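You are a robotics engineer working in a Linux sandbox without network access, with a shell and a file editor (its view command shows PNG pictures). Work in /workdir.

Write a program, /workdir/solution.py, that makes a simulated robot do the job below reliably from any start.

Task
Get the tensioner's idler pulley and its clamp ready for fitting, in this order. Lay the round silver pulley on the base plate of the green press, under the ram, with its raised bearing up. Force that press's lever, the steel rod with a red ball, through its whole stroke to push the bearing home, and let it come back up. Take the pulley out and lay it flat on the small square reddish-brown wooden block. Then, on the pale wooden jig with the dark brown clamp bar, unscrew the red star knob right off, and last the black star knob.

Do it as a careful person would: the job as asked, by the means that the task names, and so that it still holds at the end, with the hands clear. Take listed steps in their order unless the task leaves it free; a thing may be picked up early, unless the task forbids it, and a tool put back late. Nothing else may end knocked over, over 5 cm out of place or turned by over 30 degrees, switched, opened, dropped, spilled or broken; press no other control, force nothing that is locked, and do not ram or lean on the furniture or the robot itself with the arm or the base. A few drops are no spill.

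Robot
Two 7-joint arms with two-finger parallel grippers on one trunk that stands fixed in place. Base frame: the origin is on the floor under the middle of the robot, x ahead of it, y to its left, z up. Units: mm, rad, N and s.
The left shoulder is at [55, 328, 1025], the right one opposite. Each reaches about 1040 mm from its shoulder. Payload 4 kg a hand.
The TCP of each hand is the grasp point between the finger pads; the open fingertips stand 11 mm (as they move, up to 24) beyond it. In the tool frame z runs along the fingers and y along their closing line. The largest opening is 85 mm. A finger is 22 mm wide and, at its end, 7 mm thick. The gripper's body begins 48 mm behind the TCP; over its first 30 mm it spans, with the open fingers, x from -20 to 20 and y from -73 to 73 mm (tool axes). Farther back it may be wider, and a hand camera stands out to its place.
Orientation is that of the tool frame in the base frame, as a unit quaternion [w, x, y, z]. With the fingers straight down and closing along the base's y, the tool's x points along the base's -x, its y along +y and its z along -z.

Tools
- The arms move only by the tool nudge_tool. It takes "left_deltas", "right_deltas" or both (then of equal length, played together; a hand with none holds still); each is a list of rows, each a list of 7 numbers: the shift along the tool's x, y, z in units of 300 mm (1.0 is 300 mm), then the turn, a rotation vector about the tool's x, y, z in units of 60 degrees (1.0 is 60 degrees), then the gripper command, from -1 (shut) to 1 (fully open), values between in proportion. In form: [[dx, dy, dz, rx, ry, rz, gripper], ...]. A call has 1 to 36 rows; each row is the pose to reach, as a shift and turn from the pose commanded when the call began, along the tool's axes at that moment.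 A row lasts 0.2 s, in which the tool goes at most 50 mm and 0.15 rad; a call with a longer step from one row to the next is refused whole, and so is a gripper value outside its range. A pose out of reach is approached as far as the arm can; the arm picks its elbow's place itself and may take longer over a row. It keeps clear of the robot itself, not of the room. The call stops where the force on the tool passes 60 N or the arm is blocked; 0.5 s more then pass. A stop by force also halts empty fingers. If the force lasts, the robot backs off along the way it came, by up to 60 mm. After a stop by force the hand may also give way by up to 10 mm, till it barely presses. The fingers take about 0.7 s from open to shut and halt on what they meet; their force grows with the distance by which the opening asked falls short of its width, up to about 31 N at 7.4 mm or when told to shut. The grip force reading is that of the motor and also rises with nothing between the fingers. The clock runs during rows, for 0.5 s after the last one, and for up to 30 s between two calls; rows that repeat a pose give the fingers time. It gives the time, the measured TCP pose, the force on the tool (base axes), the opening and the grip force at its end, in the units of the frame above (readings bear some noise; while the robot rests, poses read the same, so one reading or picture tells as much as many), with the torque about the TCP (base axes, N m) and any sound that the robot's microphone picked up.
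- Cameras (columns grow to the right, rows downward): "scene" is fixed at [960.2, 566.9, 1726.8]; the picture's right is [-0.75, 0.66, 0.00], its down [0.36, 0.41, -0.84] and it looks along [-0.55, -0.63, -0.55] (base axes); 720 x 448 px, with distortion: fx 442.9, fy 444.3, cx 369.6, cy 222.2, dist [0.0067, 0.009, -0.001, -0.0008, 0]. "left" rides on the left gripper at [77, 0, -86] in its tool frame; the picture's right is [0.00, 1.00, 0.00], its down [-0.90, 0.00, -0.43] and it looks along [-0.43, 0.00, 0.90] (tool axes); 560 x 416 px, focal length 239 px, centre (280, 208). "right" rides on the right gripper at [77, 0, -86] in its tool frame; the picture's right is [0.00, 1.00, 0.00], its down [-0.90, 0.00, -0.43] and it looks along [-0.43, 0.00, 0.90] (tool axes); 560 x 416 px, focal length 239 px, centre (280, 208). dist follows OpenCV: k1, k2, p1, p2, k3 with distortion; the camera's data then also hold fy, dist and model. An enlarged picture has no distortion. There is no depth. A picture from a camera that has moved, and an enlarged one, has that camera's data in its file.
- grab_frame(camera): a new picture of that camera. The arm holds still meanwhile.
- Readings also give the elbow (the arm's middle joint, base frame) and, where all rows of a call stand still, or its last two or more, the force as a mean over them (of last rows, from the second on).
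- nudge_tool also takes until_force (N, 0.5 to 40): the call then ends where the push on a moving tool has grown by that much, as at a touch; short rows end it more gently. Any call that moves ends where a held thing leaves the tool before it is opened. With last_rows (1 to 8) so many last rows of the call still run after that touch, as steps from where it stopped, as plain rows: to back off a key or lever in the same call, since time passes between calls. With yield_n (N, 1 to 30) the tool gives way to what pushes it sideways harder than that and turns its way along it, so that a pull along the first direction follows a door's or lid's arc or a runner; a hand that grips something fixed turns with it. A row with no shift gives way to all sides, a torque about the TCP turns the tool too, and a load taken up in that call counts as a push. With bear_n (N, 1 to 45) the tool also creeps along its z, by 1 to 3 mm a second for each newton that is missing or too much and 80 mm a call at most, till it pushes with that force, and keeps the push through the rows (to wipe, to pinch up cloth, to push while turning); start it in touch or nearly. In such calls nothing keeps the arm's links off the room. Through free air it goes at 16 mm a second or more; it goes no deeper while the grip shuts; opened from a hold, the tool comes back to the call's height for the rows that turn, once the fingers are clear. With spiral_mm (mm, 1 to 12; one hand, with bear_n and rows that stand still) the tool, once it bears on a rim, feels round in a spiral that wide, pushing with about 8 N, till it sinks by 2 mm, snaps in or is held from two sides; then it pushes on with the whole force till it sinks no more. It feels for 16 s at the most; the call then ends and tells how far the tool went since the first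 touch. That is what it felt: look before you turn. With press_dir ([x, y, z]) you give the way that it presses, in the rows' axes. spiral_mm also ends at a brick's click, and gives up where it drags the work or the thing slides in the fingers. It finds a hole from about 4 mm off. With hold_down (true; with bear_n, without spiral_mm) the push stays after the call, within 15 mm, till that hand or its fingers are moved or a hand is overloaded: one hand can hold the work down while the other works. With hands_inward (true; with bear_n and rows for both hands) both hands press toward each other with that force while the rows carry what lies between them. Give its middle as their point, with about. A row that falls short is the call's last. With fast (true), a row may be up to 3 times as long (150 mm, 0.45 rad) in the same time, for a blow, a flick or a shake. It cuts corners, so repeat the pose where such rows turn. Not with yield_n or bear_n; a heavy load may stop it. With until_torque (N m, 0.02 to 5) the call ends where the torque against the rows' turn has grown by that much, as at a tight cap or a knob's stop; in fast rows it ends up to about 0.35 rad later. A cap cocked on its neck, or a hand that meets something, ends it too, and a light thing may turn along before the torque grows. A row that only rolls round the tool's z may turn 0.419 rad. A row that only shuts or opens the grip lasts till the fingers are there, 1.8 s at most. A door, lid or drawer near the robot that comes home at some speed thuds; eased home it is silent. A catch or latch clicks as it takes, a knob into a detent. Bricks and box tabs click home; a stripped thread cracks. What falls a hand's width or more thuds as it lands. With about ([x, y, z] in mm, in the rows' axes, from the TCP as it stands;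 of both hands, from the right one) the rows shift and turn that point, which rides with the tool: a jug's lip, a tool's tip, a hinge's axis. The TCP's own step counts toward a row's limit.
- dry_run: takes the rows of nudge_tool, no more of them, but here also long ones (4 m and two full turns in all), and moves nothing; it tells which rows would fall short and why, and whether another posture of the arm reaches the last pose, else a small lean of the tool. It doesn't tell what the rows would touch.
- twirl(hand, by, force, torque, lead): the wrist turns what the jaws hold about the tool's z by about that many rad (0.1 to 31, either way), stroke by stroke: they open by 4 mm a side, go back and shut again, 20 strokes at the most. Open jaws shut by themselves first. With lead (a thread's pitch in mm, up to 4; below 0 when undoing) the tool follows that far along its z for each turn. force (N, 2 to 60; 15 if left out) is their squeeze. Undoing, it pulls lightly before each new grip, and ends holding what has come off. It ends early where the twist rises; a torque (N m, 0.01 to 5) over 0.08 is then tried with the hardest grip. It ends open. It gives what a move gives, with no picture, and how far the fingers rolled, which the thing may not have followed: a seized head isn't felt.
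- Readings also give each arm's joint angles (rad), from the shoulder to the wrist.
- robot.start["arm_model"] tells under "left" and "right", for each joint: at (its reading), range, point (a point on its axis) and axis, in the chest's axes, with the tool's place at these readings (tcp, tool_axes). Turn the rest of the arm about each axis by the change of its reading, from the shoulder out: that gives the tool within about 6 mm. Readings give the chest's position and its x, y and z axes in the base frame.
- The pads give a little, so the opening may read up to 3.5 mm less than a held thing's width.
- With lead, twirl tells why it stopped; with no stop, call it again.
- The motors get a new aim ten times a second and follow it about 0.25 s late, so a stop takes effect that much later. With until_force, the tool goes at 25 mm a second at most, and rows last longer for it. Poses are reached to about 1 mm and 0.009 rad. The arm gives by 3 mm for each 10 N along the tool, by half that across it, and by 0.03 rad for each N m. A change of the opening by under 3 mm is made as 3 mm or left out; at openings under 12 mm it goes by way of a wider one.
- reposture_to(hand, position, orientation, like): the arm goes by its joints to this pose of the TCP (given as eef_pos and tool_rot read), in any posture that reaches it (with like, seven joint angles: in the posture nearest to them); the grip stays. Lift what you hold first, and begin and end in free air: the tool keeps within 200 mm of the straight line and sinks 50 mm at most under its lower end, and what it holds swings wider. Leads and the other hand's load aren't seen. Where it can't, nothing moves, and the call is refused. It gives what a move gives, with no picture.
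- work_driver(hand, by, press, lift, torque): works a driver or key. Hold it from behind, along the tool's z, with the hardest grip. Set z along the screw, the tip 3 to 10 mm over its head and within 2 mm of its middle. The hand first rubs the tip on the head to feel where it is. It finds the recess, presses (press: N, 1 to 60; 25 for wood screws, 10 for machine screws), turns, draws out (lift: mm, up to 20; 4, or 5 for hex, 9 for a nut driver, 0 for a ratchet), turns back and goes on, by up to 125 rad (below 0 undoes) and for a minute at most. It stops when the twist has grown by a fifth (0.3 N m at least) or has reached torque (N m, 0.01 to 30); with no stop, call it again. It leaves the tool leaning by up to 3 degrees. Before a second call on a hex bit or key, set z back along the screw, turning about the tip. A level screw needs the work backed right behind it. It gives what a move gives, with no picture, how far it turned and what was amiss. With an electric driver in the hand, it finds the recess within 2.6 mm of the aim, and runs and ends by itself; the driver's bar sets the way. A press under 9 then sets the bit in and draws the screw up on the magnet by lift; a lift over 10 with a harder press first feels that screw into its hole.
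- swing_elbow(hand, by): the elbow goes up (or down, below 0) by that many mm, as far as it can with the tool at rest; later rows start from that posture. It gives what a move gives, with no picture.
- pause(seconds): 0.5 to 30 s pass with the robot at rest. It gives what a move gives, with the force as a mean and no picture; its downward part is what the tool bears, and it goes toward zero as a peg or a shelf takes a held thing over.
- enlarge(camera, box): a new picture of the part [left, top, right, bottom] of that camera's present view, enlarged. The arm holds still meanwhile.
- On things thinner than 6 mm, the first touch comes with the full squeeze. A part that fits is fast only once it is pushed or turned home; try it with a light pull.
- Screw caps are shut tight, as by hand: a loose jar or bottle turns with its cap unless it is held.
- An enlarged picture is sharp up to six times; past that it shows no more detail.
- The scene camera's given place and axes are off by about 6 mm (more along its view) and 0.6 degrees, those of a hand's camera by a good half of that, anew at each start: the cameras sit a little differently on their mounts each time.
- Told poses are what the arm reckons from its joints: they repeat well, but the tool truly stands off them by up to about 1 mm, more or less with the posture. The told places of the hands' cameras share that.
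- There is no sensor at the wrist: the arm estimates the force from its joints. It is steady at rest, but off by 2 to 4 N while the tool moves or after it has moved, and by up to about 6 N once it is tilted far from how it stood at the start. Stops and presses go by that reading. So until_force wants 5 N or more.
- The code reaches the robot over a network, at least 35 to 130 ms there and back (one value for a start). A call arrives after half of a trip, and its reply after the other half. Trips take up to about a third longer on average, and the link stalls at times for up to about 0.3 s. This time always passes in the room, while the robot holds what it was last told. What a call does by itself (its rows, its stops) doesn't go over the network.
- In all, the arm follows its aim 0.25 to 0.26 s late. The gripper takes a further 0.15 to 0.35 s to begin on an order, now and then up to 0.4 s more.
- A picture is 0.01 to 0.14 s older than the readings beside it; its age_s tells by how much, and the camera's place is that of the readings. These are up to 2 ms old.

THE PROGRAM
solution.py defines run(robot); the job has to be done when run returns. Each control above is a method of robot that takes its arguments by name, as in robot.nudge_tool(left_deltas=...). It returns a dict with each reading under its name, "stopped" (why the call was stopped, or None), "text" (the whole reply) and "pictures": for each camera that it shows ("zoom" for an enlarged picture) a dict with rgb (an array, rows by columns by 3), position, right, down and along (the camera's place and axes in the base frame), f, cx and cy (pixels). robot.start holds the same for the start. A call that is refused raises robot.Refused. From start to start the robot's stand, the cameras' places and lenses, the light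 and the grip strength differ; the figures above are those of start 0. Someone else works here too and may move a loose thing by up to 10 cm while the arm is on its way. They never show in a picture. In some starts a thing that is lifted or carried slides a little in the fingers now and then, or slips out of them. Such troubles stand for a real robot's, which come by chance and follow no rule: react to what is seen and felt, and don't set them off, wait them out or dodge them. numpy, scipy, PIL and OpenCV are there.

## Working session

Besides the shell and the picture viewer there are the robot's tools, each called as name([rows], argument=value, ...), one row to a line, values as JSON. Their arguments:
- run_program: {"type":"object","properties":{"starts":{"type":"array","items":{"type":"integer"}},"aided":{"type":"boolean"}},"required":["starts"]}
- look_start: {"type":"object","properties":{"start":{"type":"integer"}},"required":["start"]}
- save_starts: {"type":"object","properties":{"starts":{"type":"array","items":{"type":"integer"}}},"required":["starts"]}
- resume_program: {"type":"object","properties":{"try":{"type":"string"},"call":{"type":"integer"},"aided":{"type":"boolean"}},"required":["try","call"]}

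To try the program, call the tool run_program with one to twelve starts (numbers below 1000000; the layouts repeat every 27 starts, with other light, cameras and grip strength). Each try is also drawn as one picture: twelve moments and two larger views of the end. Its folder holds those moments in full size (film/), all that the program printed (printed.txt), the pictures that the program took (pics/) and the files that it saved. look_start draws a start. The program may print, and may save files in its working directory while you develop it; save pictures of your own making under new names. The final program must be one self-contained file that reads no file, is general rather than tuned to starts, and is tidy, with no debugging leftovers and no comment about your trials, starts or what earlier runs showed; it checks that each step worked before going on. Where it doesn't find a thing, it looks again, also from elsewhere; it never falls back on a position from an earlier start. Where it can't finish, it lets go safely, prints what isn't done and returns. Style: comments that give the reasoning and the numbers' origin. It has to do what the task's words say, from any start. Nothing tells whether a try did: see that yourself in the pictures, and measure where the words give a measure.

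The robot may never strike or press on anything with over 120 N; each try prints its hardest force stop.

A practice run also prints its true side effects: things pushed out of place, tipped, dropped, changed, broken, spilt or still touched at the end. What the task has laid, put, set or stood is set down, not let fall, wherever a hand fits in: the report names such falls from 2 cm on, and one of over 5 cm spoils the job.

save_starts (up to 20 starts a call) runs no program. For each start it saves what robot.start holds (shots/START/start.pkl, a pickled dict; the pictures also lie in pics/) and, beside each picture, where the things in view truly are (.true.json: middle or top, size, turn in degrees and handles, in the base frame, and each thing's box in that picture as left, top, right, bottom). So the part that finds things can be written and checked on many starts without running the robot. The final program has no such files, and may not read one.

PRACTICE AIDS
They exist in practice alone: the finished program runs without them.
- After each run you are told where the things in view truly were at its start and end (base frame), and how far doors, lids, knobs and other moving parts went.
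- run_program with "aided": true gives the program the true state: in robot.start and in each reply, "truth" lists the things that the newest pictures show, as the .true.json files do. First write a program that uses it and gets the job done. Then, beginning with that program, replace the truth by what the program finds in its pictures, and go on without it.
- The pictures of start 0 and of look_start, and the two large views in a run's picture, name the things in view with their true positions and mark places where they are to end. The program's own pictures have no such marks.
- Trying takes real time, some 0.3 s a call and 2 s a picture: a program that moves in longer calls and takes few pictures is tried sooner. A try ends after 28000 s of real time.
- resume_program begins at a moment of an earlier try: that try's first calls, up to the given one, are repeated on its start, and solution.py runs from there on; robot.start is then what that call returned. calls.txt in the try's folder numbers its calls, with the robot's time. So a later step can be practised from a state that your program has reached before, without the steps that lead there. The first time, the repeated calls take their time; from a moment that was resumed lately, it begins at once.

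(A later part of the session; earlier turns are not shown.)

run_program(starts=[9,3,4,10,2,17,24], aided=true)

```text
start 9: the program ran to its end; ended at 116 s after 52 calls; force stops 0; side effects: pulley doesn't lie flat; picture: runs/018_start9/film.png
truly, at the start (base frame, mm): idler pulley middle [570.0, -25.0, 911.0], turned 0.0 degrees; arbor press anvil top [730.0, -10.0, 940.0], turned 180.0 degrees; arbor press lever middle [680.0, -79.0, 1191.0], turned to -0.0 degrees (shut 0.0, open 115.0); cherry foot block middle [590.0, 110.0, 912.0], turned 0.0 degrees; clamping jig middle [420.0, 210.0, 920.0], turned 90.0 degrees; vise handle middle [390.0, -256.0, 950.0], turned to 0.0 degrees (shut 0.0, open 4080.0); star knob middle [420.0, 256.0, 941.0], turned 90.0 degrees; steel flat bar middle [350.0, 410.0, 904.0], turned 0.0 degrees; vise jaw middle [390.0, -161.0, 963.0], slid to 0.0 (shut 0.0, open 68.0); jig clamp bar middle [420.0, 210.0, 923.0], turned 90.0 degrees; star knob middle [420.0, 166.0, 941.0], turned 90.0 degrees; mill file middle [450.0, 490.0, 911.0], turned 0.0 degrees; pulley bearing middle [570.0, -25.0, 926.0], slid to 0.0 (shut 0.0, open 10.0)
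truly, at the end (base frame, mm): idler pulley middle [702.0, 107.0, 937.0], turned -23.0 degrees; arbor press anvil top [730.0, -10.0, 940.0], turned 180.0 degrees; arbor press lever middle [680.0, -79.0, 1191.0], turned to -0.0 degrees (shut 0.0, open 115.0); cherry foot block middle [590.0, 110.0, 912.0], turned 0.0 degrees; clamping jig middle [420.0, 210.0, 920.0], turned 90.0 degrees; star knob middle [420.0, 166.0, 941.0], turned 90.0 degrees; jig clamp bar middle [420.0, 210.0, 923.0], turned 90.0 degrees; star knob middle [420.0, 256.0, 941.0], turned 90.0 degrees; vise jaw middle [390.0, -161.0, 963.0], slid to 0.0 (shut 0.0, open 68.0); vise handle middle [390.0, -256.0, 950.0], turned to 0.0 degrees (shut 0.0, open 4080.0); steel flat bar middle [350.0, 410.0, 904.0], turned 0.0 degrees; pulley bearing middle [707.0, 121.0, 937.0], slid to 0.0 (shut 0.0, open 10.0); island bench top left drawer middle [647.0, 28.0, 784.0], slid to 0.0 (shut 0.0, open 370.0); mill file middle [450.0, 490.0, 911.0], turned 0.0 degrees; arbor press ram middle [730.0, -10.0, 1117.0], slid to -0.0 (shut 0.0, open 40.0)
truly, parts that move: arbor press lever turns from 0 (shut) to 115 (open) degrees: -0 at the start, -0 to -0 on the way, -0 at the end; vise handle turns from 0 (shut) to 4080 (open) degrees: 0 at the start, 0 to 0 on the way, 0 at the end; vise jaw slides from 0 (shut) to 68 (open) mm: 0 at the start, 0 to 0 on the way, 0 at the end; pulley bearing slides from 0 (shut) to 10 (open) mm: 0 at the start, 0 to 0 on the way, 0 at the end; arbor press ram slides from 0 (shut) to 40 (open) mm: -0 at the start, -0 to -0 on the way, -0 at the end; island bench top left drawer slides from 0 (shut) to 370 (open) mm: 0 at the start, 0 to 0 on the way, 0 at the end; rivet press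 ram slides from 0 (shut) to 32 (open) mm: -0 at the start, -0 to -0 on the way, -0 at the end; rivet press lever turns from 0 (shut) to 92 (open) degrees: -0 at the start, -0 to -0 on the way, -0 at the end
pressing the bearing home: the left arm fell short of where it was sent
pressing the bearing home: the left arm fell short of where it was sent
pressing the bearing home: the left arm fell short of where it was sent
Not done: pressing the bearing home, laying the pulley on the block, unscrewing the red knob, unscrewing the black knob

start 3: the program ran to its end; ended at 178 s after 77 calls; force stops 0; side effects: pulley doesn't lie flat; picture: runs/018_start3/film.png
truly, at the start (base frame, mm): idler pulley middle [570.0, -75.0, 911.0], turned 0.0 degrees; arbor press anvil top [730.0, -60.0, 940.0], turned 180.0 degrees; arbor press lever middle [680.0, -129.0, 1191.0], turned to -0.0 degrees (shut 0.0, open 115.0); cherry foot block middle [590.0, 60.0, 912.0], turned 0.0 degrees; clamping jig middle [420.0, 160.0, 920.0], turned 90.0 degrees; vise handle middle [390.0, -306.0, 950.0], turned to 0.0 degrees (shut 0.0, open 4080.0); vise jaw middle [390.0, -211.0, 963.0], slid to 0.0 (shut 0.0, open 68.0); steel flat bar middle [350.0, 360.0, 904.0], turned 0.0 degrees; star knob middle [420.0, 206.0, 941.0], turned 90.0 degrees; mill file middle [450.0, 440.0, 911.0], turned 0.0 degrees; jig clamp bar middle [420.0, 160.0, 923.0], turned 90.0 degrees; star knob middle [420.0, 116.0, 941.0], turned 90.0 degrees; pulley bearing middle [570.0, -75.0, 926.0], slid to 0.0 (shut 0.0, open 10.0)
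truly, at the end (base frame, mm): idler pulley middle [616.0, -27.0, 937.0], turned -72.0 degrees; arbor press anvil top [730.0, -60.0, 940.0], turned 180.0 degrees; arbor press lever middle [680.0, -129.0, 1191.0], turned to -0.0 degrees (shut 0.0, open 115.0); cherry foot block middle [590.0, 60.0, 912.0], turned 0.0 degrees; clamping jig middle [420.0, 160.0, 920.0], turned 90.0 degrees; vise handle middle [390.0, -306.0, 950.0], turned to 0.0 degrees (shut 0.0, open 4080.0); mill file middle [450.0, 440.0, 911.0], turned 0.0 degrees; steel flat bar middle [350.0, 360.0, 904.0], turned 0.0 degrees; vise jaw middle [390.0, -211.0, 963.0], slid to 0.0 (shut 0.0, open 68.0); star knob middle [420.0, 206.0, 941.0], turned 90.0 degrees; jig clamp bar middle [420.0, 160.0, 923.0], turned 90.0 degrees; star knob middle [420.0, 116.0, 941.0], turned 90.0 degrees; arbor press ram middle [730.0, -60.0, 1117.0], slid to -0.0 (shut 0.0, open 40.0)
truly, parts that move: arbor press lever turns from 0 (shut) to 115 (open) degrees: -0 at the start, -0 to -0 on the way, -0 at the end; vise handle turns from 0 (shut) to 4080 (open) degrees: 0 at the start, 0 to 0 on the way, 0 at the end; vise jaw slides from 0 (shut) to 68 (open) mm: 0 at the start, 0 to 0 on the way, 0 at the end; pulley bearing slides from 0 (shut) to 10 (open) mm: 0 at the start, 0 to 0 on the way, 0 at the end; arbor press ram slides from 0 (shut) to 40 (open) mm: -0 at the start, -0 to -0 on the way, -0 at the end; island bench top left drawer slides from 0 (shut) to 370 (open) mm: 0 at the start, 0 to 0 on the way, 0 at the end; rivet press ram slides from 0 (shut) to 32 (open) mm: -0 at the start, -0 to -0 on the way, -0 at the end; rivet press lever turns from 0 (shut) to 92 (open) degrees: -0 at the start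, -0 to -0 on the way, -0 at the end
pressing the bearing home: the pulley is not to be seen
pressing the bearing home: the pulley is not to be seen
pressing the bearing home: the pulley is not to be seen
Not done: pressing the bearing home, laying the pulley on the block, unscrewing the red knob, unscrewing the black knob

start 4: the program ran to its end; ended at 355 s after 180 calls; force stops 0; side effects: none; picture: runs/018_start4/film.png
truly, at the start (base frame, mm): idler pulley middle [520.0, -175.0, 911.0], turned 0.0 degrees; arbor press anvil top [680.0, -160.0, 940.0], turned 180.0 degrees; arbor press lever middle [630.0, -229.0, 1191.0], turned to -0.0 degrees (shut 0.0, open 115.0); cherry foot block middle [540.0, -40.0, 912.0], turned 0.0 degrees; clamping jig middle [370.0, 60.0, 920.0], turned 90.0 degrees; vise jaw middle [340.0, -311.0, 963.0], slid to 0.0 (shut 0.0, open 68.0); vise handle middle [340.0, -406.0, 950.0], turned to 0.0 degrees (shut 0.0, open 4080.0); mill file middle [400.0, 340.0, 911.0], turned 0.0 degrees; steel flat bar middle [300.0, 260.0, 904.0], turned 0.0 degrees; star knob middle [370.0, 106.0, 941.0], turned 90.0 degrees; pulley bearing middle [520.0, -175.0, 926.0], slid to 0.0 (shut 0.0, open 10.0); jig clamp bar middle [370.0, 60.0, 923.0], turned 90.0 degrees; arbor press ram middle [680.0, -160.0, 1117.0], slid to -0.0 (shut 0.0, open 40.0); star knob middle [370.0, 16.0, 941.0], turned 90.0 degrees
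truly, at the end (base frame, mm): idler pulley middle [540.0, -41.0, 936.0], turned -74.0 degrees; arbor press anvil top [680.0, -160.0, 940.0], turned 180.0 degrees; arbor press lever middle [630.0, -229.0, 1191.0], turned to -0.0 degrees (shut 0.0, open 115.0); cherry foot block middle [540.0, -40.0, 912.0], turned 0.0 degrees; clamping jig middle [370.0, 60.0, 920.0], turned 90.0 degrees; vise handle middle [340.0, -406.0, 950.0], turned to 0.0 degrees (shut 0.0, open 4080.0); vise jaw middle [340.0, -311.0, 963.0], slid to 0.0 (shut 0.0, open 68.0); mill file middle [400.0, 340.0, 911.0], turned 0.0 degrees; arbor press ram middle [680.0, -160.0, 1117.0], slid to 0.0 (shut 0.0, open 40.0); steel flat bar middle [300.0, 260.0, 904.0], turned 0.0 degrees; star knob middle [370.0, 106.0, 941.0], turned 90.0 degrees
truly, parts that move: arbor press lever turns from 0 (shut) to 115 (open) degrees: -0 at the start, -0 to 109.3 on the way, -0 at the end; vise jaw slides from 0 (shut) to 68 (open) mm: 0 at the start, 0 to 0 on the way, 0 at the end; vise handle turns from 0 (shut) to 4080 (open) degrees: 0 at the start, 0 to 0 on the way, 0 at the end; pulley bearing slides from 0 (shut) to 10 (open) mm: 0 at the start, 0 to 10 on the way, 10 at the end; arbor press ram slides from 0 (shut) to 40 (open) mm: -0 at the start, -0 to 38.1 on the way, 0 at the end; island bench top left drawer slides from 0 (shut) to 370 (open) mm: 0 at the start, 0 to 0 on the way, 0 at the end; rivet press ram slides from 0 (shut) to 32 (open) mm: -0 at the start, -0 to -0 on the way, -0 at the end; island bench middle left drawer slides from 0 (shut) to 370 (open) mm: 0 at the start, 0 to 0 on the way, 0 at the end
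pressing the bearing home: the pulley could not be gripped
pressing the bearing home: the pulley could not be gripped
Done.

start 10: the program ran to its end; ended at 427 s after 111 calls; force stops 0; side effects: none; picture: runs/018_start10/film.png
truly, at the start (base frame, mm): idler pulley middle [570.0, -25.0, 911.0], turned 0.0 degrees; arbor press anvil top [730.0, -10.0, 940.0], turned 180.0 degrees; arbor press lever middle [680.0, -79.0, 1191.0], turned to -0.0 degrees (shut 0.0, open 115.0); cherry foot block middle [590.0, 110.0, 912.0], turned 0.0 degrees; clamping jig middle [420.0, 210.0, 920.0], turned 90.0 degrees; vise handle middle [390.0, -256.0, 950.0], turned to 0.0 degrees (shut 0.0, open 4080.0); star knob middle [420.0, 256.0, 941.0], turned 90.0 degrees; steel flat bar middle [350.0, 410.0, 904.0], turned 0.0 degrees; vise jaw middle [390.0, -161.0, 963.0], slid to 0.0 (shut 0.0, open 68.0); jig clamp bar middle [420.0, 210.0, 923.0], turned 90.0 degrees; star knob middle [420.0, 166.0, 941.0], turned 90.0 degrees; mill file middle [450.0, 490.0, 911.0], turned 0.0 degrees; pulley bearing middle [570.0, -25.0, 926.0], slid to 0.0 (shut 0.0, open 10.0)
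truly, at the end (base frame, mm): idler pulley middle [570.0, -25.0, 911.0], turned 0.0 degrees; arbor press anvil top [730.0, -10.0, 940.0], turned 180.0 degrees; arbor press lever middle [680.0, -79.0, 1191.0], turned to -0.0 degrees (shut 0.0, open 115.0); cherry foot block middle [590.0, 110.0, 912.0], turned 0.0 degrees; clamping jig middle [424.0, 213.0, 920.0], turned 93.0 degrees; mill file middle [450.0, 490.0, 911.0], turned 0.0 degrees; star knob middle [421.0, 258.0, 941.0], turned 93.0 degrees; vise handle middle [390.0, -256.0, 950.0], turned to 0.0 degrees (shut 0.0, open 4080.0); steel flat bar middle [350.0, 410.0, 904.0], turned 0.0 degrees; jig clamp bar middle [424.0, 212.0, 923.0], turned 93.0 degrees; vise jaw middle [390.0, -161.0, 963.0], slid to 0.0 (shut 0.0, open 68.0); star knob middle [523.0, 172.0, 914.0], turned -57.0 degrees
truly, parts that move: arbor press lever turns from 0 (shut) to 115 (open) degrees: -0 at the start, -0 to -0 on the way, -0 at the end; vise handle turns from 0 (shut) to 4080 (open) degrees: 0 at the start, 0 to 0 on the way, 0 at the end; vise jaw slides from 0 (shut) to 68 (open) mm: 0 at the start, 0 to 0 on the way, 0 at the end; pulley bearing slides from 0 (shut) to 10 (open) mm: 0 at the start, 0 to 0 on the way, 0 at the end; arbor press ram slides from 0 (shut) to 40 (open) mm: -0 at the start, -0 to -0 on the way, -0 at the end; island bench top left drawer slides from 0 (shut) to 370 (open) mm: 0 at the start, 0 to 0 on the way, 0 at the end; rivet press ram slides from 0 (shut) to 32 (open) mm: -0 at the start, -0 to -0 on the way, -0 at the end; rivet press lever turns from 0 (shut) to 92 (open) degrees: -0 at the start, -0 to -0 on the way, -0 at the end
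unscrewing the red knob: the red knob is still on its stud
unscrewing the red knob: the right arm fell short of where it was sent
Done.

start 2: the program ran to its end; ended at 786 s after 207 calls; force stops 0; side effects: none; picture: runs/018_start2/film.png
truly, at the start (base frame, mm): idler pulley middle [570.0, -25.0, 911.0], turned 0.0 degrees; arbor press anvil top [730.0, -10.0, 940.0], turned 180.0 degrees; arbor press lever middle [680.0, -79.0, 1191.0], turned to -0.0 degrees (shut 0.0, open 115.0); cherry foot block middle [590.0, 110.0, 912.0], turned 0.0 degrees; clamping jig middle [420.0, 210.0, 920.0], turned 90.0 degrees; vise handle middle [390.0, -256.0, 950.0], turned to 0.0 degrees (shut 0.0, open 4080.0); star knob middle [420.0, 256.0, 941.0], turned 90.0 degrees; steel flat bar middle [350.0, 410.0, 904.0], turned 0.0 degrees; vise jaw middle [390.0, -161.0, 963.0], slid to 0.0 (shut 0.0, open 68.0); jig clamp bar middle [420.0, 210.0, 923.0], turned 90.0 degrees; star knob middle [420.0, 166.0, 941.0], turned 90.0 degrees; mill file middle [450.0, 490.0, 911.0], turned 0.0 degrees; pulley bearing middle [570.0, -25.0, 926.0], slid to 0.0 (shut 0.0, open 10.0)
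truly, at the end (base frame, mm): idler pulley middle [590.0, 108.0, 936.0], turned -24.0 degrees; arbor press anvil top [730.0, -10.0, 940.0], turned 180.0 degrees; arbor press lever middle [680.0, -79.0, 1191.0], turned to -0.0 degrees (shut 0.0, open 115.0); cherry foot block middle [590.0, 110.0, 912.0], turned 0.0 degrees; clamping jig middle [422.0, 210.0, 920.0], turned 92.0 degrees; mill file middle [450.0, 490.0, 911.0], turned 0.0 degrees; vise handle middle [390.0, -256.0, 950.0], turned to 0.0 degrees (shut 0.0, open 4080.0); steel flat bar middle [350.0, 410.0, 904.0], turned 0.0 degrees; star knob middle [511.0, 254.0, 913.0], turned -69.0 degrees; jig clamp bar middle [422.0, 210.0, 923.0], turned 92.0 degrees; vise jaw middle [390.0, -161.0, 963.0], slid to 0.0 (shut 0.0, open 68.0); star knob middle [512.0, 164.0, 913.0], turned -59.0 degrees; pulley bearing middle [590.0, 108.0, 941.0], slid to 10.0 (shut 0.0, open 10.0)
truly, parts that move: arbor press lever turns from 0 (shut) to 115 (open) degrees: -0 at the start, -0 to 109.1 on the way, -0 at the end; vise handle turns from 0 (shut) to 4080 (open) degrees: 0 at the start, 0 to 0 on the way, 0 at the end; vise jaw slides from 0 (shut) to 68 (open) mm: 0 at the start, 0 to 0 on the way, 0 at the end; pulley bearing slides from 0 (shut) to 10 (open) mm: 0 at the start, 0 to 10 on the way, 10 at the end; arbor press ram slides from 0 (shut) to 40 (open) mm: -0 at the start, -0 to 38.1 on the way, 0 at the end; island bench top left drawer slides from 0 (shut) to 370 (open) mm: 0 at the start, 0 to 0 on the way, 0 at the end; rivet press ram slides from 0 (shut) to 32 (open) mm: -0 at the start, -0 to -0 on the way, -0 at the end; rivet press lever turns from 0 (shut) to 92 (open) degrees: -0 at the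 start, -0 to -0 on the way, -0 at the end
Done.

start 17: the program ran to its end; ended at 582 s after 185 calls; force stops 0; side effects: none; picture: runs/018_start17/film.png
truly, at the start (base frame, mm): idler pulley middle [570.0, -25.0, 911.0], turned 0.0 degrees; arbor press anvil top [730.0, -10.0, 940.0], turned 180.0 degrees; arbor press lever middle [680.0, -79.0, 1191.0], turned to -0.0 degrees (shut 0.0, open 115.0); cherry foot block middle [590.0, 110.0, 912.0], turned 0.0 degrees; clamping jig middle [420.0, 210.0, 920.0], turned 90.0 degrees; vise handle middle [390.0, -256.0, 950.0], turned to 0.0 degrees (shut 0.0, open 4080.0); star knob middle [420.0, 256.0, 941.0], turned 90.0 degrees; steel flat bar middle [350.0, 410.0, 904.0], turned 0.0 degrees; vise jaw middle [390.0, -161.0, 963.0], slid to 0.0 (shut 0.0, open 68.0); jig clamp bar middle [420.0, 210.0, 923.0], turned 90.0 degrees; star knob middle [420.0, 166.0, 941.0], turned 90.0 degrees; mill file middle [450.0, 490.0, 911.0], turned 0.0 degrees; pulley bearing middle [570.0, -25.0, 926.0], slid to 0.0 (shut 0.0, open 10.0)
truly, at the end (base frame, mm): idler pulley middle [590.0, 108.0, 936.0], turned -23.0 degrees; arbor press anvil top [730.0, -10.0, 940.0], turned 180.0 degrees; arbor press lever middle [680.0, -79.0, 1191.0], turned to -0.0 degrees (shut 0.0, open 115.0); cherry foot block middle [590.0, 110.0, 912.0], turned 0.0 degrees; clamping jig middle [403.0, 188.0, 920.0], turned 113.0 degrees; mill file middle [450.0, 490.0, 911.0], turned 0.0 degrees; vise handle middle [390.0, -256.0, 950.0], turned to 0.0 degrees (shut 0.0, open 4080.0); steel flat bar middle [350.0, 410.0, 904.0], turned 0.0 degrees; star knob middle [385.0, 231.0, 941.0], turned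 113.0 degrees; vise jaw middle [390.0, -161.0, 963.0], slid to 0.0 (shut 0.0, open 68.0); jig clamp bar middle [404.0, 188.0, 923.0], turned 112.0 degrees; star knob middle [536.0, 164.0, 914.0], turned -71.0 degrees; pulley bearing middle [590.0, 108.0, 941.0], slid to 10.0 (shut 0.0, open 10.0)
truly, parts that move: arbor press lever turns from 0 (shut) to 115 (open) degrees: -0 at the start, -0 to 109.2 on the way, -0 at the end; vise handle turns from 0 (shut) to 4080 (open) degrees: 0 at the start, 0 to 0 on the way, 0 at the end; vise jaw slides from 0 (shut) to 68 (open) mm: 0 at the start, 0 to 0 on the way, 0 at the end; pulley bearing slides from 0 (shut) to 10 (open) mm: 0 at the start, 0 to 10 on the way, 10 at the end; arbor press ram slides from 0 (shut) to 40 (open) mm: -0 at the start, -0 to 38.1 on the way, 0 at the end; island bench top left drawer slides from 0 (shut) to 370 (open) mm: 0 at the start, 0 to 0 on the way, 0 at the end; copper rivet slides from 0 (shut) to 5 (open) mm: 0 at the start, 0 to 0 on the way, 0 at the end; rivet press ram slides from 0 (shut) to 32 (open) mm: -0 at the start, -0 to -0 on the way, -0 at the end
Done.

start 24: the program ran to its end; ended at 756 s after 195 calls; force stops 0; side effects: none; picture: runs/018_start24/film.png
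truly, at the start (base frame, mm): idler pulley middle [620.0, -75.0, 911.0], turned 0.0 degrees; arbor press anvil top [780.0, -60.0, 940.0], turned 180.0 degrees; arbor press lever middle [730.0, -129.0, 1191.0], turned to -0.0 degrees (shut 0.0, open 115.0); cherry foot block middle [640.0, 60.0, 912.0], turned 0.0 degrees; clamping jig middle [470.0, 160.0, 920.0], turned 90.0 degrees; vise handle middle [440.0, -306.0, 950.0], turned to 0.0 degrees (shut 0.0, open 4080.0); vise jaw middle [440.0, -211.0, 963.0], slid to 0.0 (shut 0.0, open 68.0); steel flat bar middle [400.0, 360.0, 904.0], turned 0.0 degrees; star knob middle [470.0, 206.0, 941.0], turned 90.0 degrees; mill file middle [500.0, 440.0, 911.0], turned 0.0 degrees; jig clamp bar middle [470.0, 160.0, 923.0], turned 90.0 degrees; star knob middle [470.0, 116.0, 941.0], turned 90.0 degrees; pulley bearing middle [620.0, -75.0, 926.0], slid to 0.0 (shut 0.0, open 10.0)
truly, at the end (base frame, mm): idler pulley middle [640.0, 59.0, 936.0], turned -12.0 degrees; arbor press anvil top [780.0, -60.0, 940.0], turned 180.0 degrees; arbor press lever middle [730.0, -129.0, 1191.0], turned to -0.0 degrees (shut 0.0, open 115.0); cherry foot block middle [640.0, 60.0, 912.0], turned 0.0 degrees; clamping jig middle [472.0, 158.0, 920.0], turned 93.0 degrees; vise handle middle [440.0, -306.0, 950.0], turned to 0.0 degrees (shut 0.0, open 4080.0); mill file middle [500.0, 440.0, 911.0], turned 0.0 degrees; steel flat bar middle [400.0, 360.0, 904.0], turned 0.0 degrees; vise jaw middle [440.0, -211.0, 963.0], slid to 0.0 (shut 0.0, open 68.0); star knob middle [560.0, 204.0, 913.0], turned -55.0 degrees; jig clamp bar middle [472.0, 158.0, 923.0], turned 92.0 degrees; star knob middle [566.0, 113.0, 913.0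], turned -76.0 degrees
truly, parts that move: arbor press lever turns from 0 (shut) to 115 (open) degrees: -0 at the start, -0 to 109.2 on the way, -0 at the end; vise handle turns from 0 (shut) to 4080 (open) degrees: 0 at the start, 0 to 0 on the way, 0 at the end; vise jaw slides from 0 (shut) to 68 (open) mm: 0 at the start, 0 to 0 on the way, 0 at the end; pulley bearing slides from 0 (shut) to 10 (open) mm: 0 at the start, 0 to 10 on the way, 10 at the end; arbor press ram slides from 0 (shut) to 40 (open) mm: -0 at the start, -0 to 38.1 on the way, 0 at the end; island bench top left drawer slides from 0 (shut) to 370 (open) mm: 0 at the start, 0 to 0 on the way, 0 at the end; copper rivet slides from 0 (shut) to 5 (open) mm: 0 at the start, 0 to 0 on the way, 0 at the end; rivet press ram slides from 0 (shut) to 32 (open) mm: -0 at the start, -0 to -0 on the way, -0 at the end
Done.
```

```bash
cd /workdir && grep -n "" runs/018_start17/log.txt | tail -62 | cut -c1-260
```

```text
177:386 r unscrew>twirl_off>grip 1 [422 164 957] F [1 1 2] g57 q [ 0.9  0.8 -0.   0.9  0.   1.4  0.9] 
178:388 r twirl_off>roll_to>roll 8 [422 164 957] F [-1  3  0] g57 q [ 1.1  0.8  0.3  1.  -0.2  1.4 -0.8] 
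179:389 r _run_code>unscrew>twirl_off 2 [420 167 956] F [1 1 2] g57 q [ 1.1  0.8  0.3  0.9 -0.2  1.4 -0.8] 
180:416 r _run_code>unscrew>twirl_off 0 [424 164 956] F [0 1 2] g54 q [ 0.9  0.8 -0.2  0.9  0.1  1.4  0.9] ['fingers rolled: -4.992']
181:417 r unscrew>twirl_off>grip 1 [425 164 957] F [0 1 1] g57 q [ 0.9  0.8 -0.2  0.9  0.1  1.4  0.9] 
182:419 r twirl_off>roll_to>roll 8 [424 164 957] F [2 1 0] g57 q [ 1.   0.8  0.3  0.9 -0.2  1.4 -0.8] 
183:420 r _run_code>unscrew>twirl_off 2 [420 167 954] F [0 0 4] g57 q [ 1.   0.8  0.2  0.9 -0.2  1.4 -0.8] 
184:448 r _run_code>unscrew>twirl_off 0 [423 164 956] F [2 3 2] g54 q [ 0.8  0.8 -0.2  0.9  0.2  1.4  0.9] ['fingers rolled: -4.992']
185:450 r unscrew>twirl_off>grip 1 [424 163 956] F [2 2 2] g57 q [ 0.8  0.8 -0.2  0.9  0.2  1.4  0.9] 
186:452 r twirl_off>roll_to>roll 8 [423 164 955] F [2 1 0] g57 q [ 1.   0.8  0.2  0.9 -0.1  1.4 -0.8] 
187:453 r _run_code>unscrew>twirl_off 2 [420 167 956] F [1 1 2] g57 q [ 1.   0.8  0.2  0.9 -0.1  1.4 -0.8] 
188:464 r _run_code>unscrew>twirl_off 0 [427 166 962] F [1 1 1] g36 q [ 0.7  0.9 -0.6  0.9  0.5  1.5  2.8] ['fingers rolled: -3.84', 'stopped: it has come off its thread and is still held']
189:465 r unscrew>twirl_off>feel 4 [427 166 976] F [3 1 1] g36 q [ 0.7  0.9 -0.6  0.8  0.5  1.5  2.8] 
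190:469 r unscrew>roll_to>roll 13 [427 166 976] F [3 0 1] g36 q [ 1.   0.8  0.3  0.9 -0.2  1.5  0.1] 
191:470 r unscrew>roll_to>roll 5 [427 166 976] F [1 2 2] g36 q [ 1.1  0.8  0.5  0.9 -0.3  1.5 -0.8] 
192:472 r go>go>follow 7 [509 166 940] F [3 1 2] g36 q [ 1.   1.   0.5  0.6 -0.4  1.6 -0.8] 
193:475 r lower>lower>feel 8 [508 166 924] F [1 2 2] g36 q [ 1.   1.   0.5  0.6 -0.4  1.5 -0.8] ['stopped in row 8 (right hand): the force on the tool changed by as much as was asked; the commanded pose now l']
194:476 r _run_code>unscrew>grip 1 [509 166 924] F [2 2 2] g56 q [ 1.   1.   0.5  0.6 -0.4  1.5 -0.8] 
195:478 r _run_code>unscrew>follow 6 [ 510  166 1012] F [1 1 0] g56 q [ 0.9  1.1  0.5  0.2 -0.4  1.9 -0.9] 
196:479 l _run_code>unscrew>follow 4 [448 291 975] F [0 1 0] g0 q [-0.6  0.5 -0.2  1.8 -0.7  1.3  2.3] 
197:480 l _run_code>unscrew>follow 2 [450 291 982] F [0 1 0] g0 q [-0.6  0.5 -0.2  1.8 -0.7  1.3  2.3] 
198:482 l go>go>follow 9 [ 479  432 1160] F [0 0 1] g0 q [-0.9  0.3 -0.   1.5 -0.9  1.6  2. ] 
199:483 l unscrew>park>reposture 0 [ 480  430 1159] F [0 1 0] g0 q [-0.9  0.3 -0.   1.5 -0.9  1.6  2. ] 
200:485 r go>go>follow 3 [ 420  167 1014] F [1 1 2] g56 q [ 1.1  0.8  0.5  0.8 -0.3  1.6 -0.7] 
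201:   TRUE clamping jig [423.0, 209.0, 920.0] 92.0 0
202:   look 23 right mount q 0.83 [([421.0, 255.0, 941.0], 0), ([536.0, 164.0, 914.0], 56)]
203:   outline q 0.89
204:491 r go>go>follow 23 [ 478 -430 1160] F [0 0 2] g56 q [ 1.5 -0.7  1.7  1.6 -0.3  1.3  1.4] 
205:498 r unscrew>park>reposture 0 [ 480 -430 1160] F [-1  1  2] g56 q [-0.8  0.3  0.   1.5 -0.9  1.7  2. ] 
206:501 l _run_code>unscrew>reposture 0 [ 450  517 1140] F [1 1 2] g0 q [-0.6  0.3  0.   1.2 -0.3  1.6  1.7] 
207:506 r go>go>follow 25 [453 130 993] F [-1  0  4] g0 q [ 0.2  0.7 -0.4  1.5 -0.8  1.   1.9] 
208:   look 24 right mount q 0.83 
209:   outline q 0.83
210:   find jig err [-0.7 -1.7  0. ] yaw 0 tilt [0. 0.] 
211:507 r go>go>follow 1 [457 124 990] F [-1  0  4] g0 q [ 0.2  0.7 -0.4  1.5 -0.8  1.   1.9] 
212:509 r unscrew>hold_jig>follow 3 [456 125 953] F [ 0 -1  5] g0 q [ 0.2  0.8 -0.4  1.5 -0.8  1.   2. ] 
213:511 r lower>lower>feel 7 [457 125 941] F [-1  0  4] g0 q [ 0.2  0.8 -0.4  1.5 -0.8  0.9  2. ] ['stopped in row 7 (right hand): the force on the tool changed by as much as was asked; the commanded pose now l']
214:512 r _run_code>unscrew>hold_jig 6 [457 125 941] F [-3 -4 21] g0 q [ 0.2  0.8 -0.4  1.5 -0.9  0.9  2. ] 
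215:514 l unscrew>straddle_knob>grip 1 [ 449  516 1140] F [0 1 1] g85 q [-0.6  0.3  0.   1.2 -0.3  1.6  1.7] 
216:517 l go>go>follow 10 [422 252 998] F [-1  0  2] g85 q [ 0.   0.2 -0.2  1.8  0.1  1.1  0.8] 
217:   look 25 left mount q 0.94 [([421.0, 255.0, 941.0], 0), ([536.0, 164.0, 914.0], 56)]
218:   outline q 0.90
219:   find jig err [-1.2  0.9  0. ] yaw -1 tilt [0. 0.] 
220:518 l go>go>follow 1 [421 255 998] F [0 0 2] g85 q [ 0.   0.2 -0.2  1.8  0.1  1.2  0.8] 
221:520 l unscrew>straddle_knob>grip 1 [420 255 999] F [0 0 2] g56 q [ 0.   0.2 -0.2  1.8  0.1  1.2  0.8] 
222:520 l unscrew>straddle_knob>follow 2 [420 255 978] F [ 1 -1  2] g56 q [ 0.   0.2 -0.2  1.8  0.1  1.1  0.8] 
223:522 l unscrew>straddle_knob>feel 6 [421 255 954] F [0 0 2] g56 q [ 0.   0.3 -0.2  1.9  0.1  1.   0.8] 
224:558 l _run_code>unscrew>twirl_off 0 [388 261 954] F [-1  0  1] g0 q [ 0.3  0.2  0.1  2.  -0.   1.  -1.4] ['fingers rolled: -2.95', 'stopped: the grip shut on nothing']
225:560 l _run_code>unscrew>grip 1 [388 261 955] F [-1  1  1] g56 q [ 0.3  0.2  0.1  2.  -0.   1.  -1.4] 
226:562 l _run_code>unscrew>follow 6 [ 387  262 1013] F [0 0 0] g56 q [ 0.3  0.1  0.1  1.9 -0.   1.2 -1.4] 
227:564 l unscrew>roll_to>roll 9 [ 388  262 1013] F [-1  0  2] g56 q [-0.8  0.3 -1.3  1.8  0.3  1.2  0.4] 
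228:565 l unscrew>roll_to>roll 2 [ 388  262 1014] F [1 0 2] g56 q [-0.8  0.4 -1.4  1.8  0.4  1.3  0.7] 
229:566 r _run_code>unscrew>follow 4 [457 125 970] F [0 0 4] g0 q [ 0.2  0.8 -0.4  1.5 -0.8  1.   2. ] 
230:567 r _run_code>unscrew>follow 2 [457 126 980] F [0 1 4] g0 q [ 0.2  0.8 -0.4  1.5 -0.8  1.   2. ] 
231:573 r go>go>follow 25 [ 480 -430 1161] F [-1  1  4] g0 q [-0.9  0.3 -0.1  1.5 -0.9  1.6  2. ] 
232:574 r unscrew>park>reposture 0 [ 480 -430 1160] F [0 1 3] g0 q [-0.8  0.3 -0.   1.5 -0.9  1.6  2. ] 
233:575 l go>go>follow 3 [ 420  255 1012] F [-1  0  1] g56 q [-0.7  0.4 -1.2  1.7  0.4  1.3  0.4] 
234:   TRUE clamping jig [403.0, 188.0, 920.0] 113.0 0
235:   look 26 left mount q 0.94 [([385.0, 231.0, 941.0], 0), ([536.0, 164.0, 914.0], 56)]
236:   outline q 0.67
237:577 l go>go>follow 8 [ 478  430 1162] F [0 0 1] g56 q [-1.6  0.9 -1.7  1.5  0.1  1.2  1.1] 
238:582 l unscrew>park>reposture 0 [ 480  429 1160] F [0 1 2] g56 q [-0.8  0.3 -0.   1.5 -0.9  1.6  2. ] 
```

View /workdir/runs/018_start17/film.png

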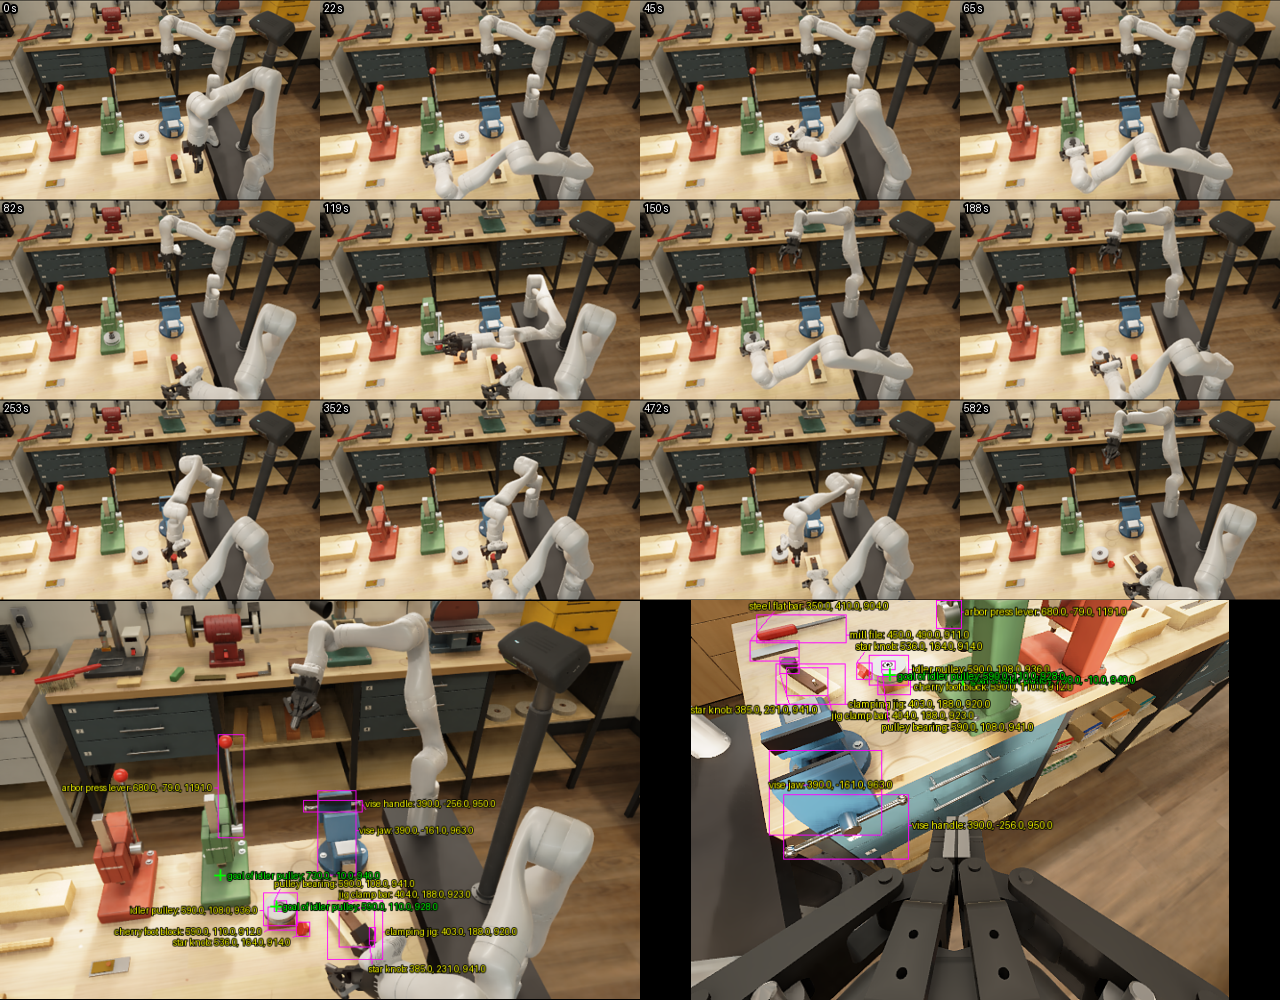

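```bash
cd /workdir && for f in runs/01[5-8]_start*/log.txt; do echo "== $f"; grep -A1 "straddle_knob>feel" $f | grep -v "^--" | cut -c1-190; done 2>/dev/null | grep -B1 -A1 -v "^==" | grep -v "^--" | head -70; grep -n "twirl" runs/018_start17/calls.txt | tail -3; ls runs/018_start17
```

```text
== runs/017_start10/log.txt
52 r unscrew>straddle_knob>feel 7 [421 164 954] F [-2 -1  1] g56 q [ 0.9  0.8 -0.1  0.9  0.1  1.4 -0.9] 
88 r _run_code>unscrew>twirl_off 0 [421 165 956] F [0 0 0] g54 q [ 0.8  0.8 -0.4  0.9  0.3  1.4  0.8] ['fingers rolled: -4.992']
360 l unscrew>straddle_knob>feel 7 [421 253 954] F [0 2 1] g56 q [ 0.   0.3 -0.2  1.9  0.1  1.   0.8] 
398 l _run_code>unscrew>twirl_off 0 [419 253 956] F [ 0  2 -1] g54 q [ 0.9  0.3  0.9  1.9 -0.3  1.1 -0.7] ['fingers rolled: -4.992']
== runs/017_start12/log.txt
50 r unscrew>straddle_knob>feel 7 [420 168 954] F [0 2 1] g56 q [ 0.9  0.8 -0.1  0.9  0.1  1.4 -0.9] 
86 r _run_code>unscrew>twirl_off 0 [420 166 956] F [-1  1  2] g54 q [ 0.8  0.8 -0.5  0.9  0.3  1.4  0.8] ['fingers rolled: -4.992']
350 l unscrew>straddle_knob>feel 7 [421 254 954] F [-1  0  3] g56 q [ 0.   0.3 -0.2  1.9  0.1  1.   0.8] 
390 l _run_code>unscrew>twirl_off 0 [417 254 958] F [ 0 -1  0] g54 q [ 1.1  0.4  1.3  1.9 -0.5  1.1 -0.7] ['fingers rolled: -4.992']
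== runs/017_start2/log.txt
== runs/018_start10/log.txt
52 r unscrew>straddle_knob>feel 7 [419 165 954] F [-2 -1  1] g56 q [ 0.9  0.8 -0.1  0.9  0.1  1.4 -0.9] 
88 r _run_code>unscrew>twirl_off 0 [426 164 957] F [0 0 0] g54 q [ 0.8  0.8 -0.4  0.9  0.3  1.4  0.8] ['fingers rolled: -4.992']
375 r unscrew>straddle_knob>feel 7 [426 170 954] F [-1  0  2] g56 q [ 0.9  0.8 -0.1  0.9  0.1  1.4 -0.9] 
386 r _run_code>unscrew>twirl_off 0 [432 155 962] F [-1  0  1] g39 q [ 0.6  0.9 -0.9  0.9  0.7  1.5  2.8] ['fingers rolled: -4.014', 'stopped: it has come off its thread and is still held']
== runs/018_start17/log.txt
218 r unscrew>straddle_knob>feel 7 [420 167 953] F [0 1 2] g56 q [ 0.9  0.8 -0.1  0.9  0.1  1.4 -0.9] 
253 r _run_code>unscrew>twirl_off 0 [422 165 955] F [2 1 2] g54 q [ 0.8  0.8 -0.4  0.9  0.3  1.4  0.8] ['fingers rolled: -4.992']
522 l unscrew>straddle_knob>feel 6 [421 255 954] F [0 0 2] g56 q [ 0.   0.3 -0.2  1.9  0.1  1.   0.8] 
558 l _run_code>unscrew>twirl_off 0 [388 261 954] F [-1  0  1] g0 q [ 0.3  0.2  0.1  2.  -0.   1.  -1.4] ['fingers rolled: -2.95', 'stopped: the grip shut on nothing']
== runs/018_start2/log.txt
195 r unscrew>straddle_knob>feel 7 [421 166 953] F [0 2 0] g56 q [ 0.9  0.8 -0.1  0.9  0.1  1.4 -0.9] 
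232 r _run_code>unscrew>twirl_off 0 [422 164 955] F [0 1 0] g54 q [ 0.8  0.8 -0.4  0.9  0.3  1.4  0.8] ['fingers rolled: -4.992']
502 l unscrew>straddle_knob>feel 7 [422 254 954] F [0 0 2] g56 q [ 0.   0.3 -0.2  1.9  0.1  1.   0.8] 
540 l _run_code>unscrew>twirl_off 0 [420 254 956] F [0 0 1] g54 q [ 0.9  0.3  0.9  1.9 -0.3  1.1 -0.7] ['fingers rolled: -4.992']
== runs/018_start24/log.txt
173 r unscrew>straddle_knob>feel 7 [470 116 954] F [2 1 1] g56 q [ 0.8  0.8 -0.1  1.   0.1  1.4 -0.9] 
209 r _run_code>unscrew>twirl_off 0 [472 114 956] F [-1  0  1] g54 q [ 0.6  0.8 -0.4  0.9  0.3  1.4  0.8] ['fingers rolled: -4.992']
474 l unscrew>straddle_knob>feel 7 [471 202 954] F [0 2 3] g56 q [ 0.1  0.4 -0.2  1.7  0.1  1.1  0.8] 
511 l _run_code>unscrew>twirl_off 0 [464 201 956] F [0 1 1] g54 q [ 0.8  0.4  0.7  1.7 -0.3  1.1 -0.7] ['fingers rolled: -4.992']
== runs/018_start3/log.txt
139:139 448.4 s twirl
143:143 463.8 s twirl
173:173 558.4 s twirl
calls.txt
film
film.png
log.txt
pics
printed.txt
solution.py
v001.pkl
v002.pkl
v003.pkl
v004.pkl
v005.pkl
v006.pkl
v007.pkl
v008.pkl
v009.pkl
v010.pkl
v011.pkl
v012.pkl
v013.pkl
v014.pkl
v015.pkl
v016.pkl
v017.pkl
v018.pkl
v019.pkl
v020.pkl
v021.pkl
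v022.pkl
v023.pkl
v024.pkl
v025.pkl
v026.pkl
```

```bash
cd /workdir && sed -n 140,177p runs/018_start17/log.txt | cut -c1-200; ls dev; cat NOTES* notes* 2>/dev/null | head -50
```

```text
193 l lay_on_block>park>reposture 0 [ 480  430 1160] F [ 0  1 -1] g85 q [-0.9  0.3 -0.   1.5 -0.9  1.6  2. ] 
202 r _run_code>unscrew>reposture 0 [ 450  -92 1140] F [ 0 -2  0] g85 q [ 0.6  0.2 -0.   1.4  0.1  1.4 -0.6] 
204 l go>go>follow 8 [447 292 993] F [1 1 1] g0 q [-0.6  0.5 -0.2  1.8 -0.7  1.3  2.3] 
   look 21 left mount q 0.94 
   outline q 0.88
   find jig err [-0.1  2.7  0. ] yaw -1 tilt [0. 0.] 
206 l unscrew>hold_jig>follow 4 [447 292 954] F [0 1 2] g0 q [-0.6  0.5 -0.2  1.8 -0.7  1.2  2.3] 
208 l lower>lower>feel 7 [448 292 942] F [0 0 2] g0 q [-0.6  0.5 -0.2  1.9 -0.7  1.2  2.4] ['stopped in row 7 (left hand): the force on the tool changed by as much as was asked; the commanded pose now
209 l _run_code>unscrew>hold_jig 6 [448 292 942] F [-2  1 20] g0 q [-0.6  0.5 -0.2  1.9 -0.7  1.2  2.4] 
210 r unscrew>straddle_knob>grip 1 [ 450  -93 1140] F [2 3 0] g85 q [ 0.6  0.2 -0.   1.4  0.1  1.4 -0.6] 
213 r go>go>follow 10 [420 168 997] F [3 0 1] g85 q [ 0.9  0.8 -0.1  0.8  0.1  1.5 -0.9] 
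   look 22 right mount q 0.83 [([420.0, 256.0, 941.0], 0), ([420.0, 166.0, 941.0], 0)]
   outline q 0.86
   find jig err [-0.4  1.7  0. ] yaw 0 tilt [0. 0.] 
214 r go>go>follow 1 [420 166 999] F [1 2 1] g85 q [ 0.9  0.8 -0.1  0.8  0.1  1.5 -0.9] 
215 r unscrew>straddle_knob>grip 1 [420 166 999] F [2 2 1] g56 q [ 0.9  0.8 -0.1  0.8  0.1  1.5 -0.9] 
216 r unscrew>straddle_knob>follow 2 [420 167 978] F [3 0 2] g56 q [ 0.9  0.8 -0.1  0.9  0.1  1.5 -0.9] 
218 r unscrew>straddle_knob>feel 7 [420 167 953] F [0 1 2] g56 q [ 0.9  0.8 -0.1  0.9  0.1  1.4 -0.9] 
253 r _run_code>unscrew>twirl_off 0 [422 165 955] F [2 1 2] g54 q [ 0.8  0.8 -0.4  0.9  0.3  1.4  0.8] ['fingers rolled: -4.992']
254 r unscrew>twirl_off>grip 1 [423 164 955] F [1 1 1] g57 q [ 0.8  0.8 -0.4  0.9  0.3  1.4  0.8] 
256 r twirl_off>roll_to>roll 7 [422 165 955] F [0 1 1] g57 q [ 1.3  0.9  1.   1.  -0.7  1.5 -0.4] 
257 r twirl_off>roll_to>roll 3 [423 165 954] F [2 2 2] g57 q [ 1.3  0.9  1.   1.  -0.8  1.6 -0.9] 
258 r _run_code>unscrew>twirl_off 2 [419 167 956] F [0 1 2] g57 q [ 1.3  0.9  1.   1.  -0.8  1.6 -0.9] 
286 r _run_code>unscrew>twirl_off 0 [423 165 958] F [2 0 1] g54 q [ 1.1  0.8  0.4  0.9 -0.3  1.4  0.7] ['fingers rolled: -4.992']
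288 r unscrew>twirl_off>grip 1 [424 164 958] F [2 0 2] g57 q [ 1.1  0.8  0.4  0.9 -0.3  1.4  0.7] 
290 r twirl_off>roll_to>roll 7 [423 164 958] F [2 1 1] g57 q [ 1.2  0.9  0.7  0.9 -0.5  1.5 -0.8] 
291 r _run_code>unscrew>twirl_off 2 [420 167 955] F [2 0 1] g57 q [ 1.2  0.9  0.7  0.9 -0.5  1.5 -0.8] 
318 r _run_code>unscrew>twirl_off 0 [422 164 957] F [1 1 1] g54 q [ 1.   0.8  0.1  0.9 -0.1  1.4  0.8] ['fingers rolled: -4.992']
320 r unscrew>twirl_off>grip 1 [422 164 958] F [1 0 1] g57 q [ 1.   0.8  0.1  0.9 -0.1  1.4  0.8] 
322 r twirl_off>roll_to>roll 7 [423 164 957] F [2 0 2] g57 q [ 1.2  0.9  0.8  0.9 -0.5  1.5 -0.7] 
323 r twirl_off>roll_to>roll 2 [423 165 957] F [-1  0  0] g57 q [ 1.3  0.9  0.8  0.9 -0.6  1.5 -0.9] 
324 r _run_code>unscrew>twirl_off 2 [419 166 955] F [0 0 2] g57 q [ 1.3  0.9  0.8  0.9 -0.6  1.5 -0.9] 
352 r _run_code>unscrew>twirl_off 0 [423 165 957] F [ 1 -1  2] g54 q [ 1.   0.8  0.2  0.9 -0.1  1.4  0.7] ['fingers rolled: -4.992']
353 r unscrew>twirl_off>grip 1 [423 165 958] F [ 1 -1  2] g57 q [ 1.   0.8  0.2  0.9 -0.1  1.4  0.7] 
355 r twirl_off>roll_to>roll 7 [424 165 957] F [2 0 2] g57 q [ 1.2  0.8  0.6  0.9 -0.4  1.5 -0.8] 
356 r _run_code>unscrew>twirl_off 2 [420 166 955] F [ 1 -2  2] g57 q [ 1.2  0.8  0.6  1.  -0.4  1.4 -0.8] 
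384 r _run_code>unscrew>twirl_off 0 [422 164 957] F [1 1 2] g54 q [ 0.9  0.8 -0.   0.9  0.   1.4  0.9] ['fingers rolled: -4.992']
386 r unscrew>twirl_off>grip 1 [422 164 957] F [1 1 2] g57 q [ 0.9  0.8 -0.   0.9  0.   1.4  0.9] 
a_core_old.py
b_truth.py
b_view_old.py
base.py
c_job_old.py
cam.py
colstat.py
cs2.py
cs3.py
cs4.py
cs5.py
data.py
dims.py
drop.py
e1.py
e2.py
e3.py
e4.py
e5.py
e6.py
e7.py
e8.py
e9.py
ed.py
f3.py
f4.py
fing.npz
fing2.py
fingers.py
kin0.py
kin1.py
kin2.py
lv.py
mont.py
ov.py
showmaps.py
sv.py
t1.py
t10.py
t2.py
t3.py
t4.py
t5.py
t6.py
t7.py
t7s.py
t8.py
t9.py
t9s.py
t_kin.py
t_plan.py
t_plan2.py
t_plan3.py
vm.py
wrap.py
```

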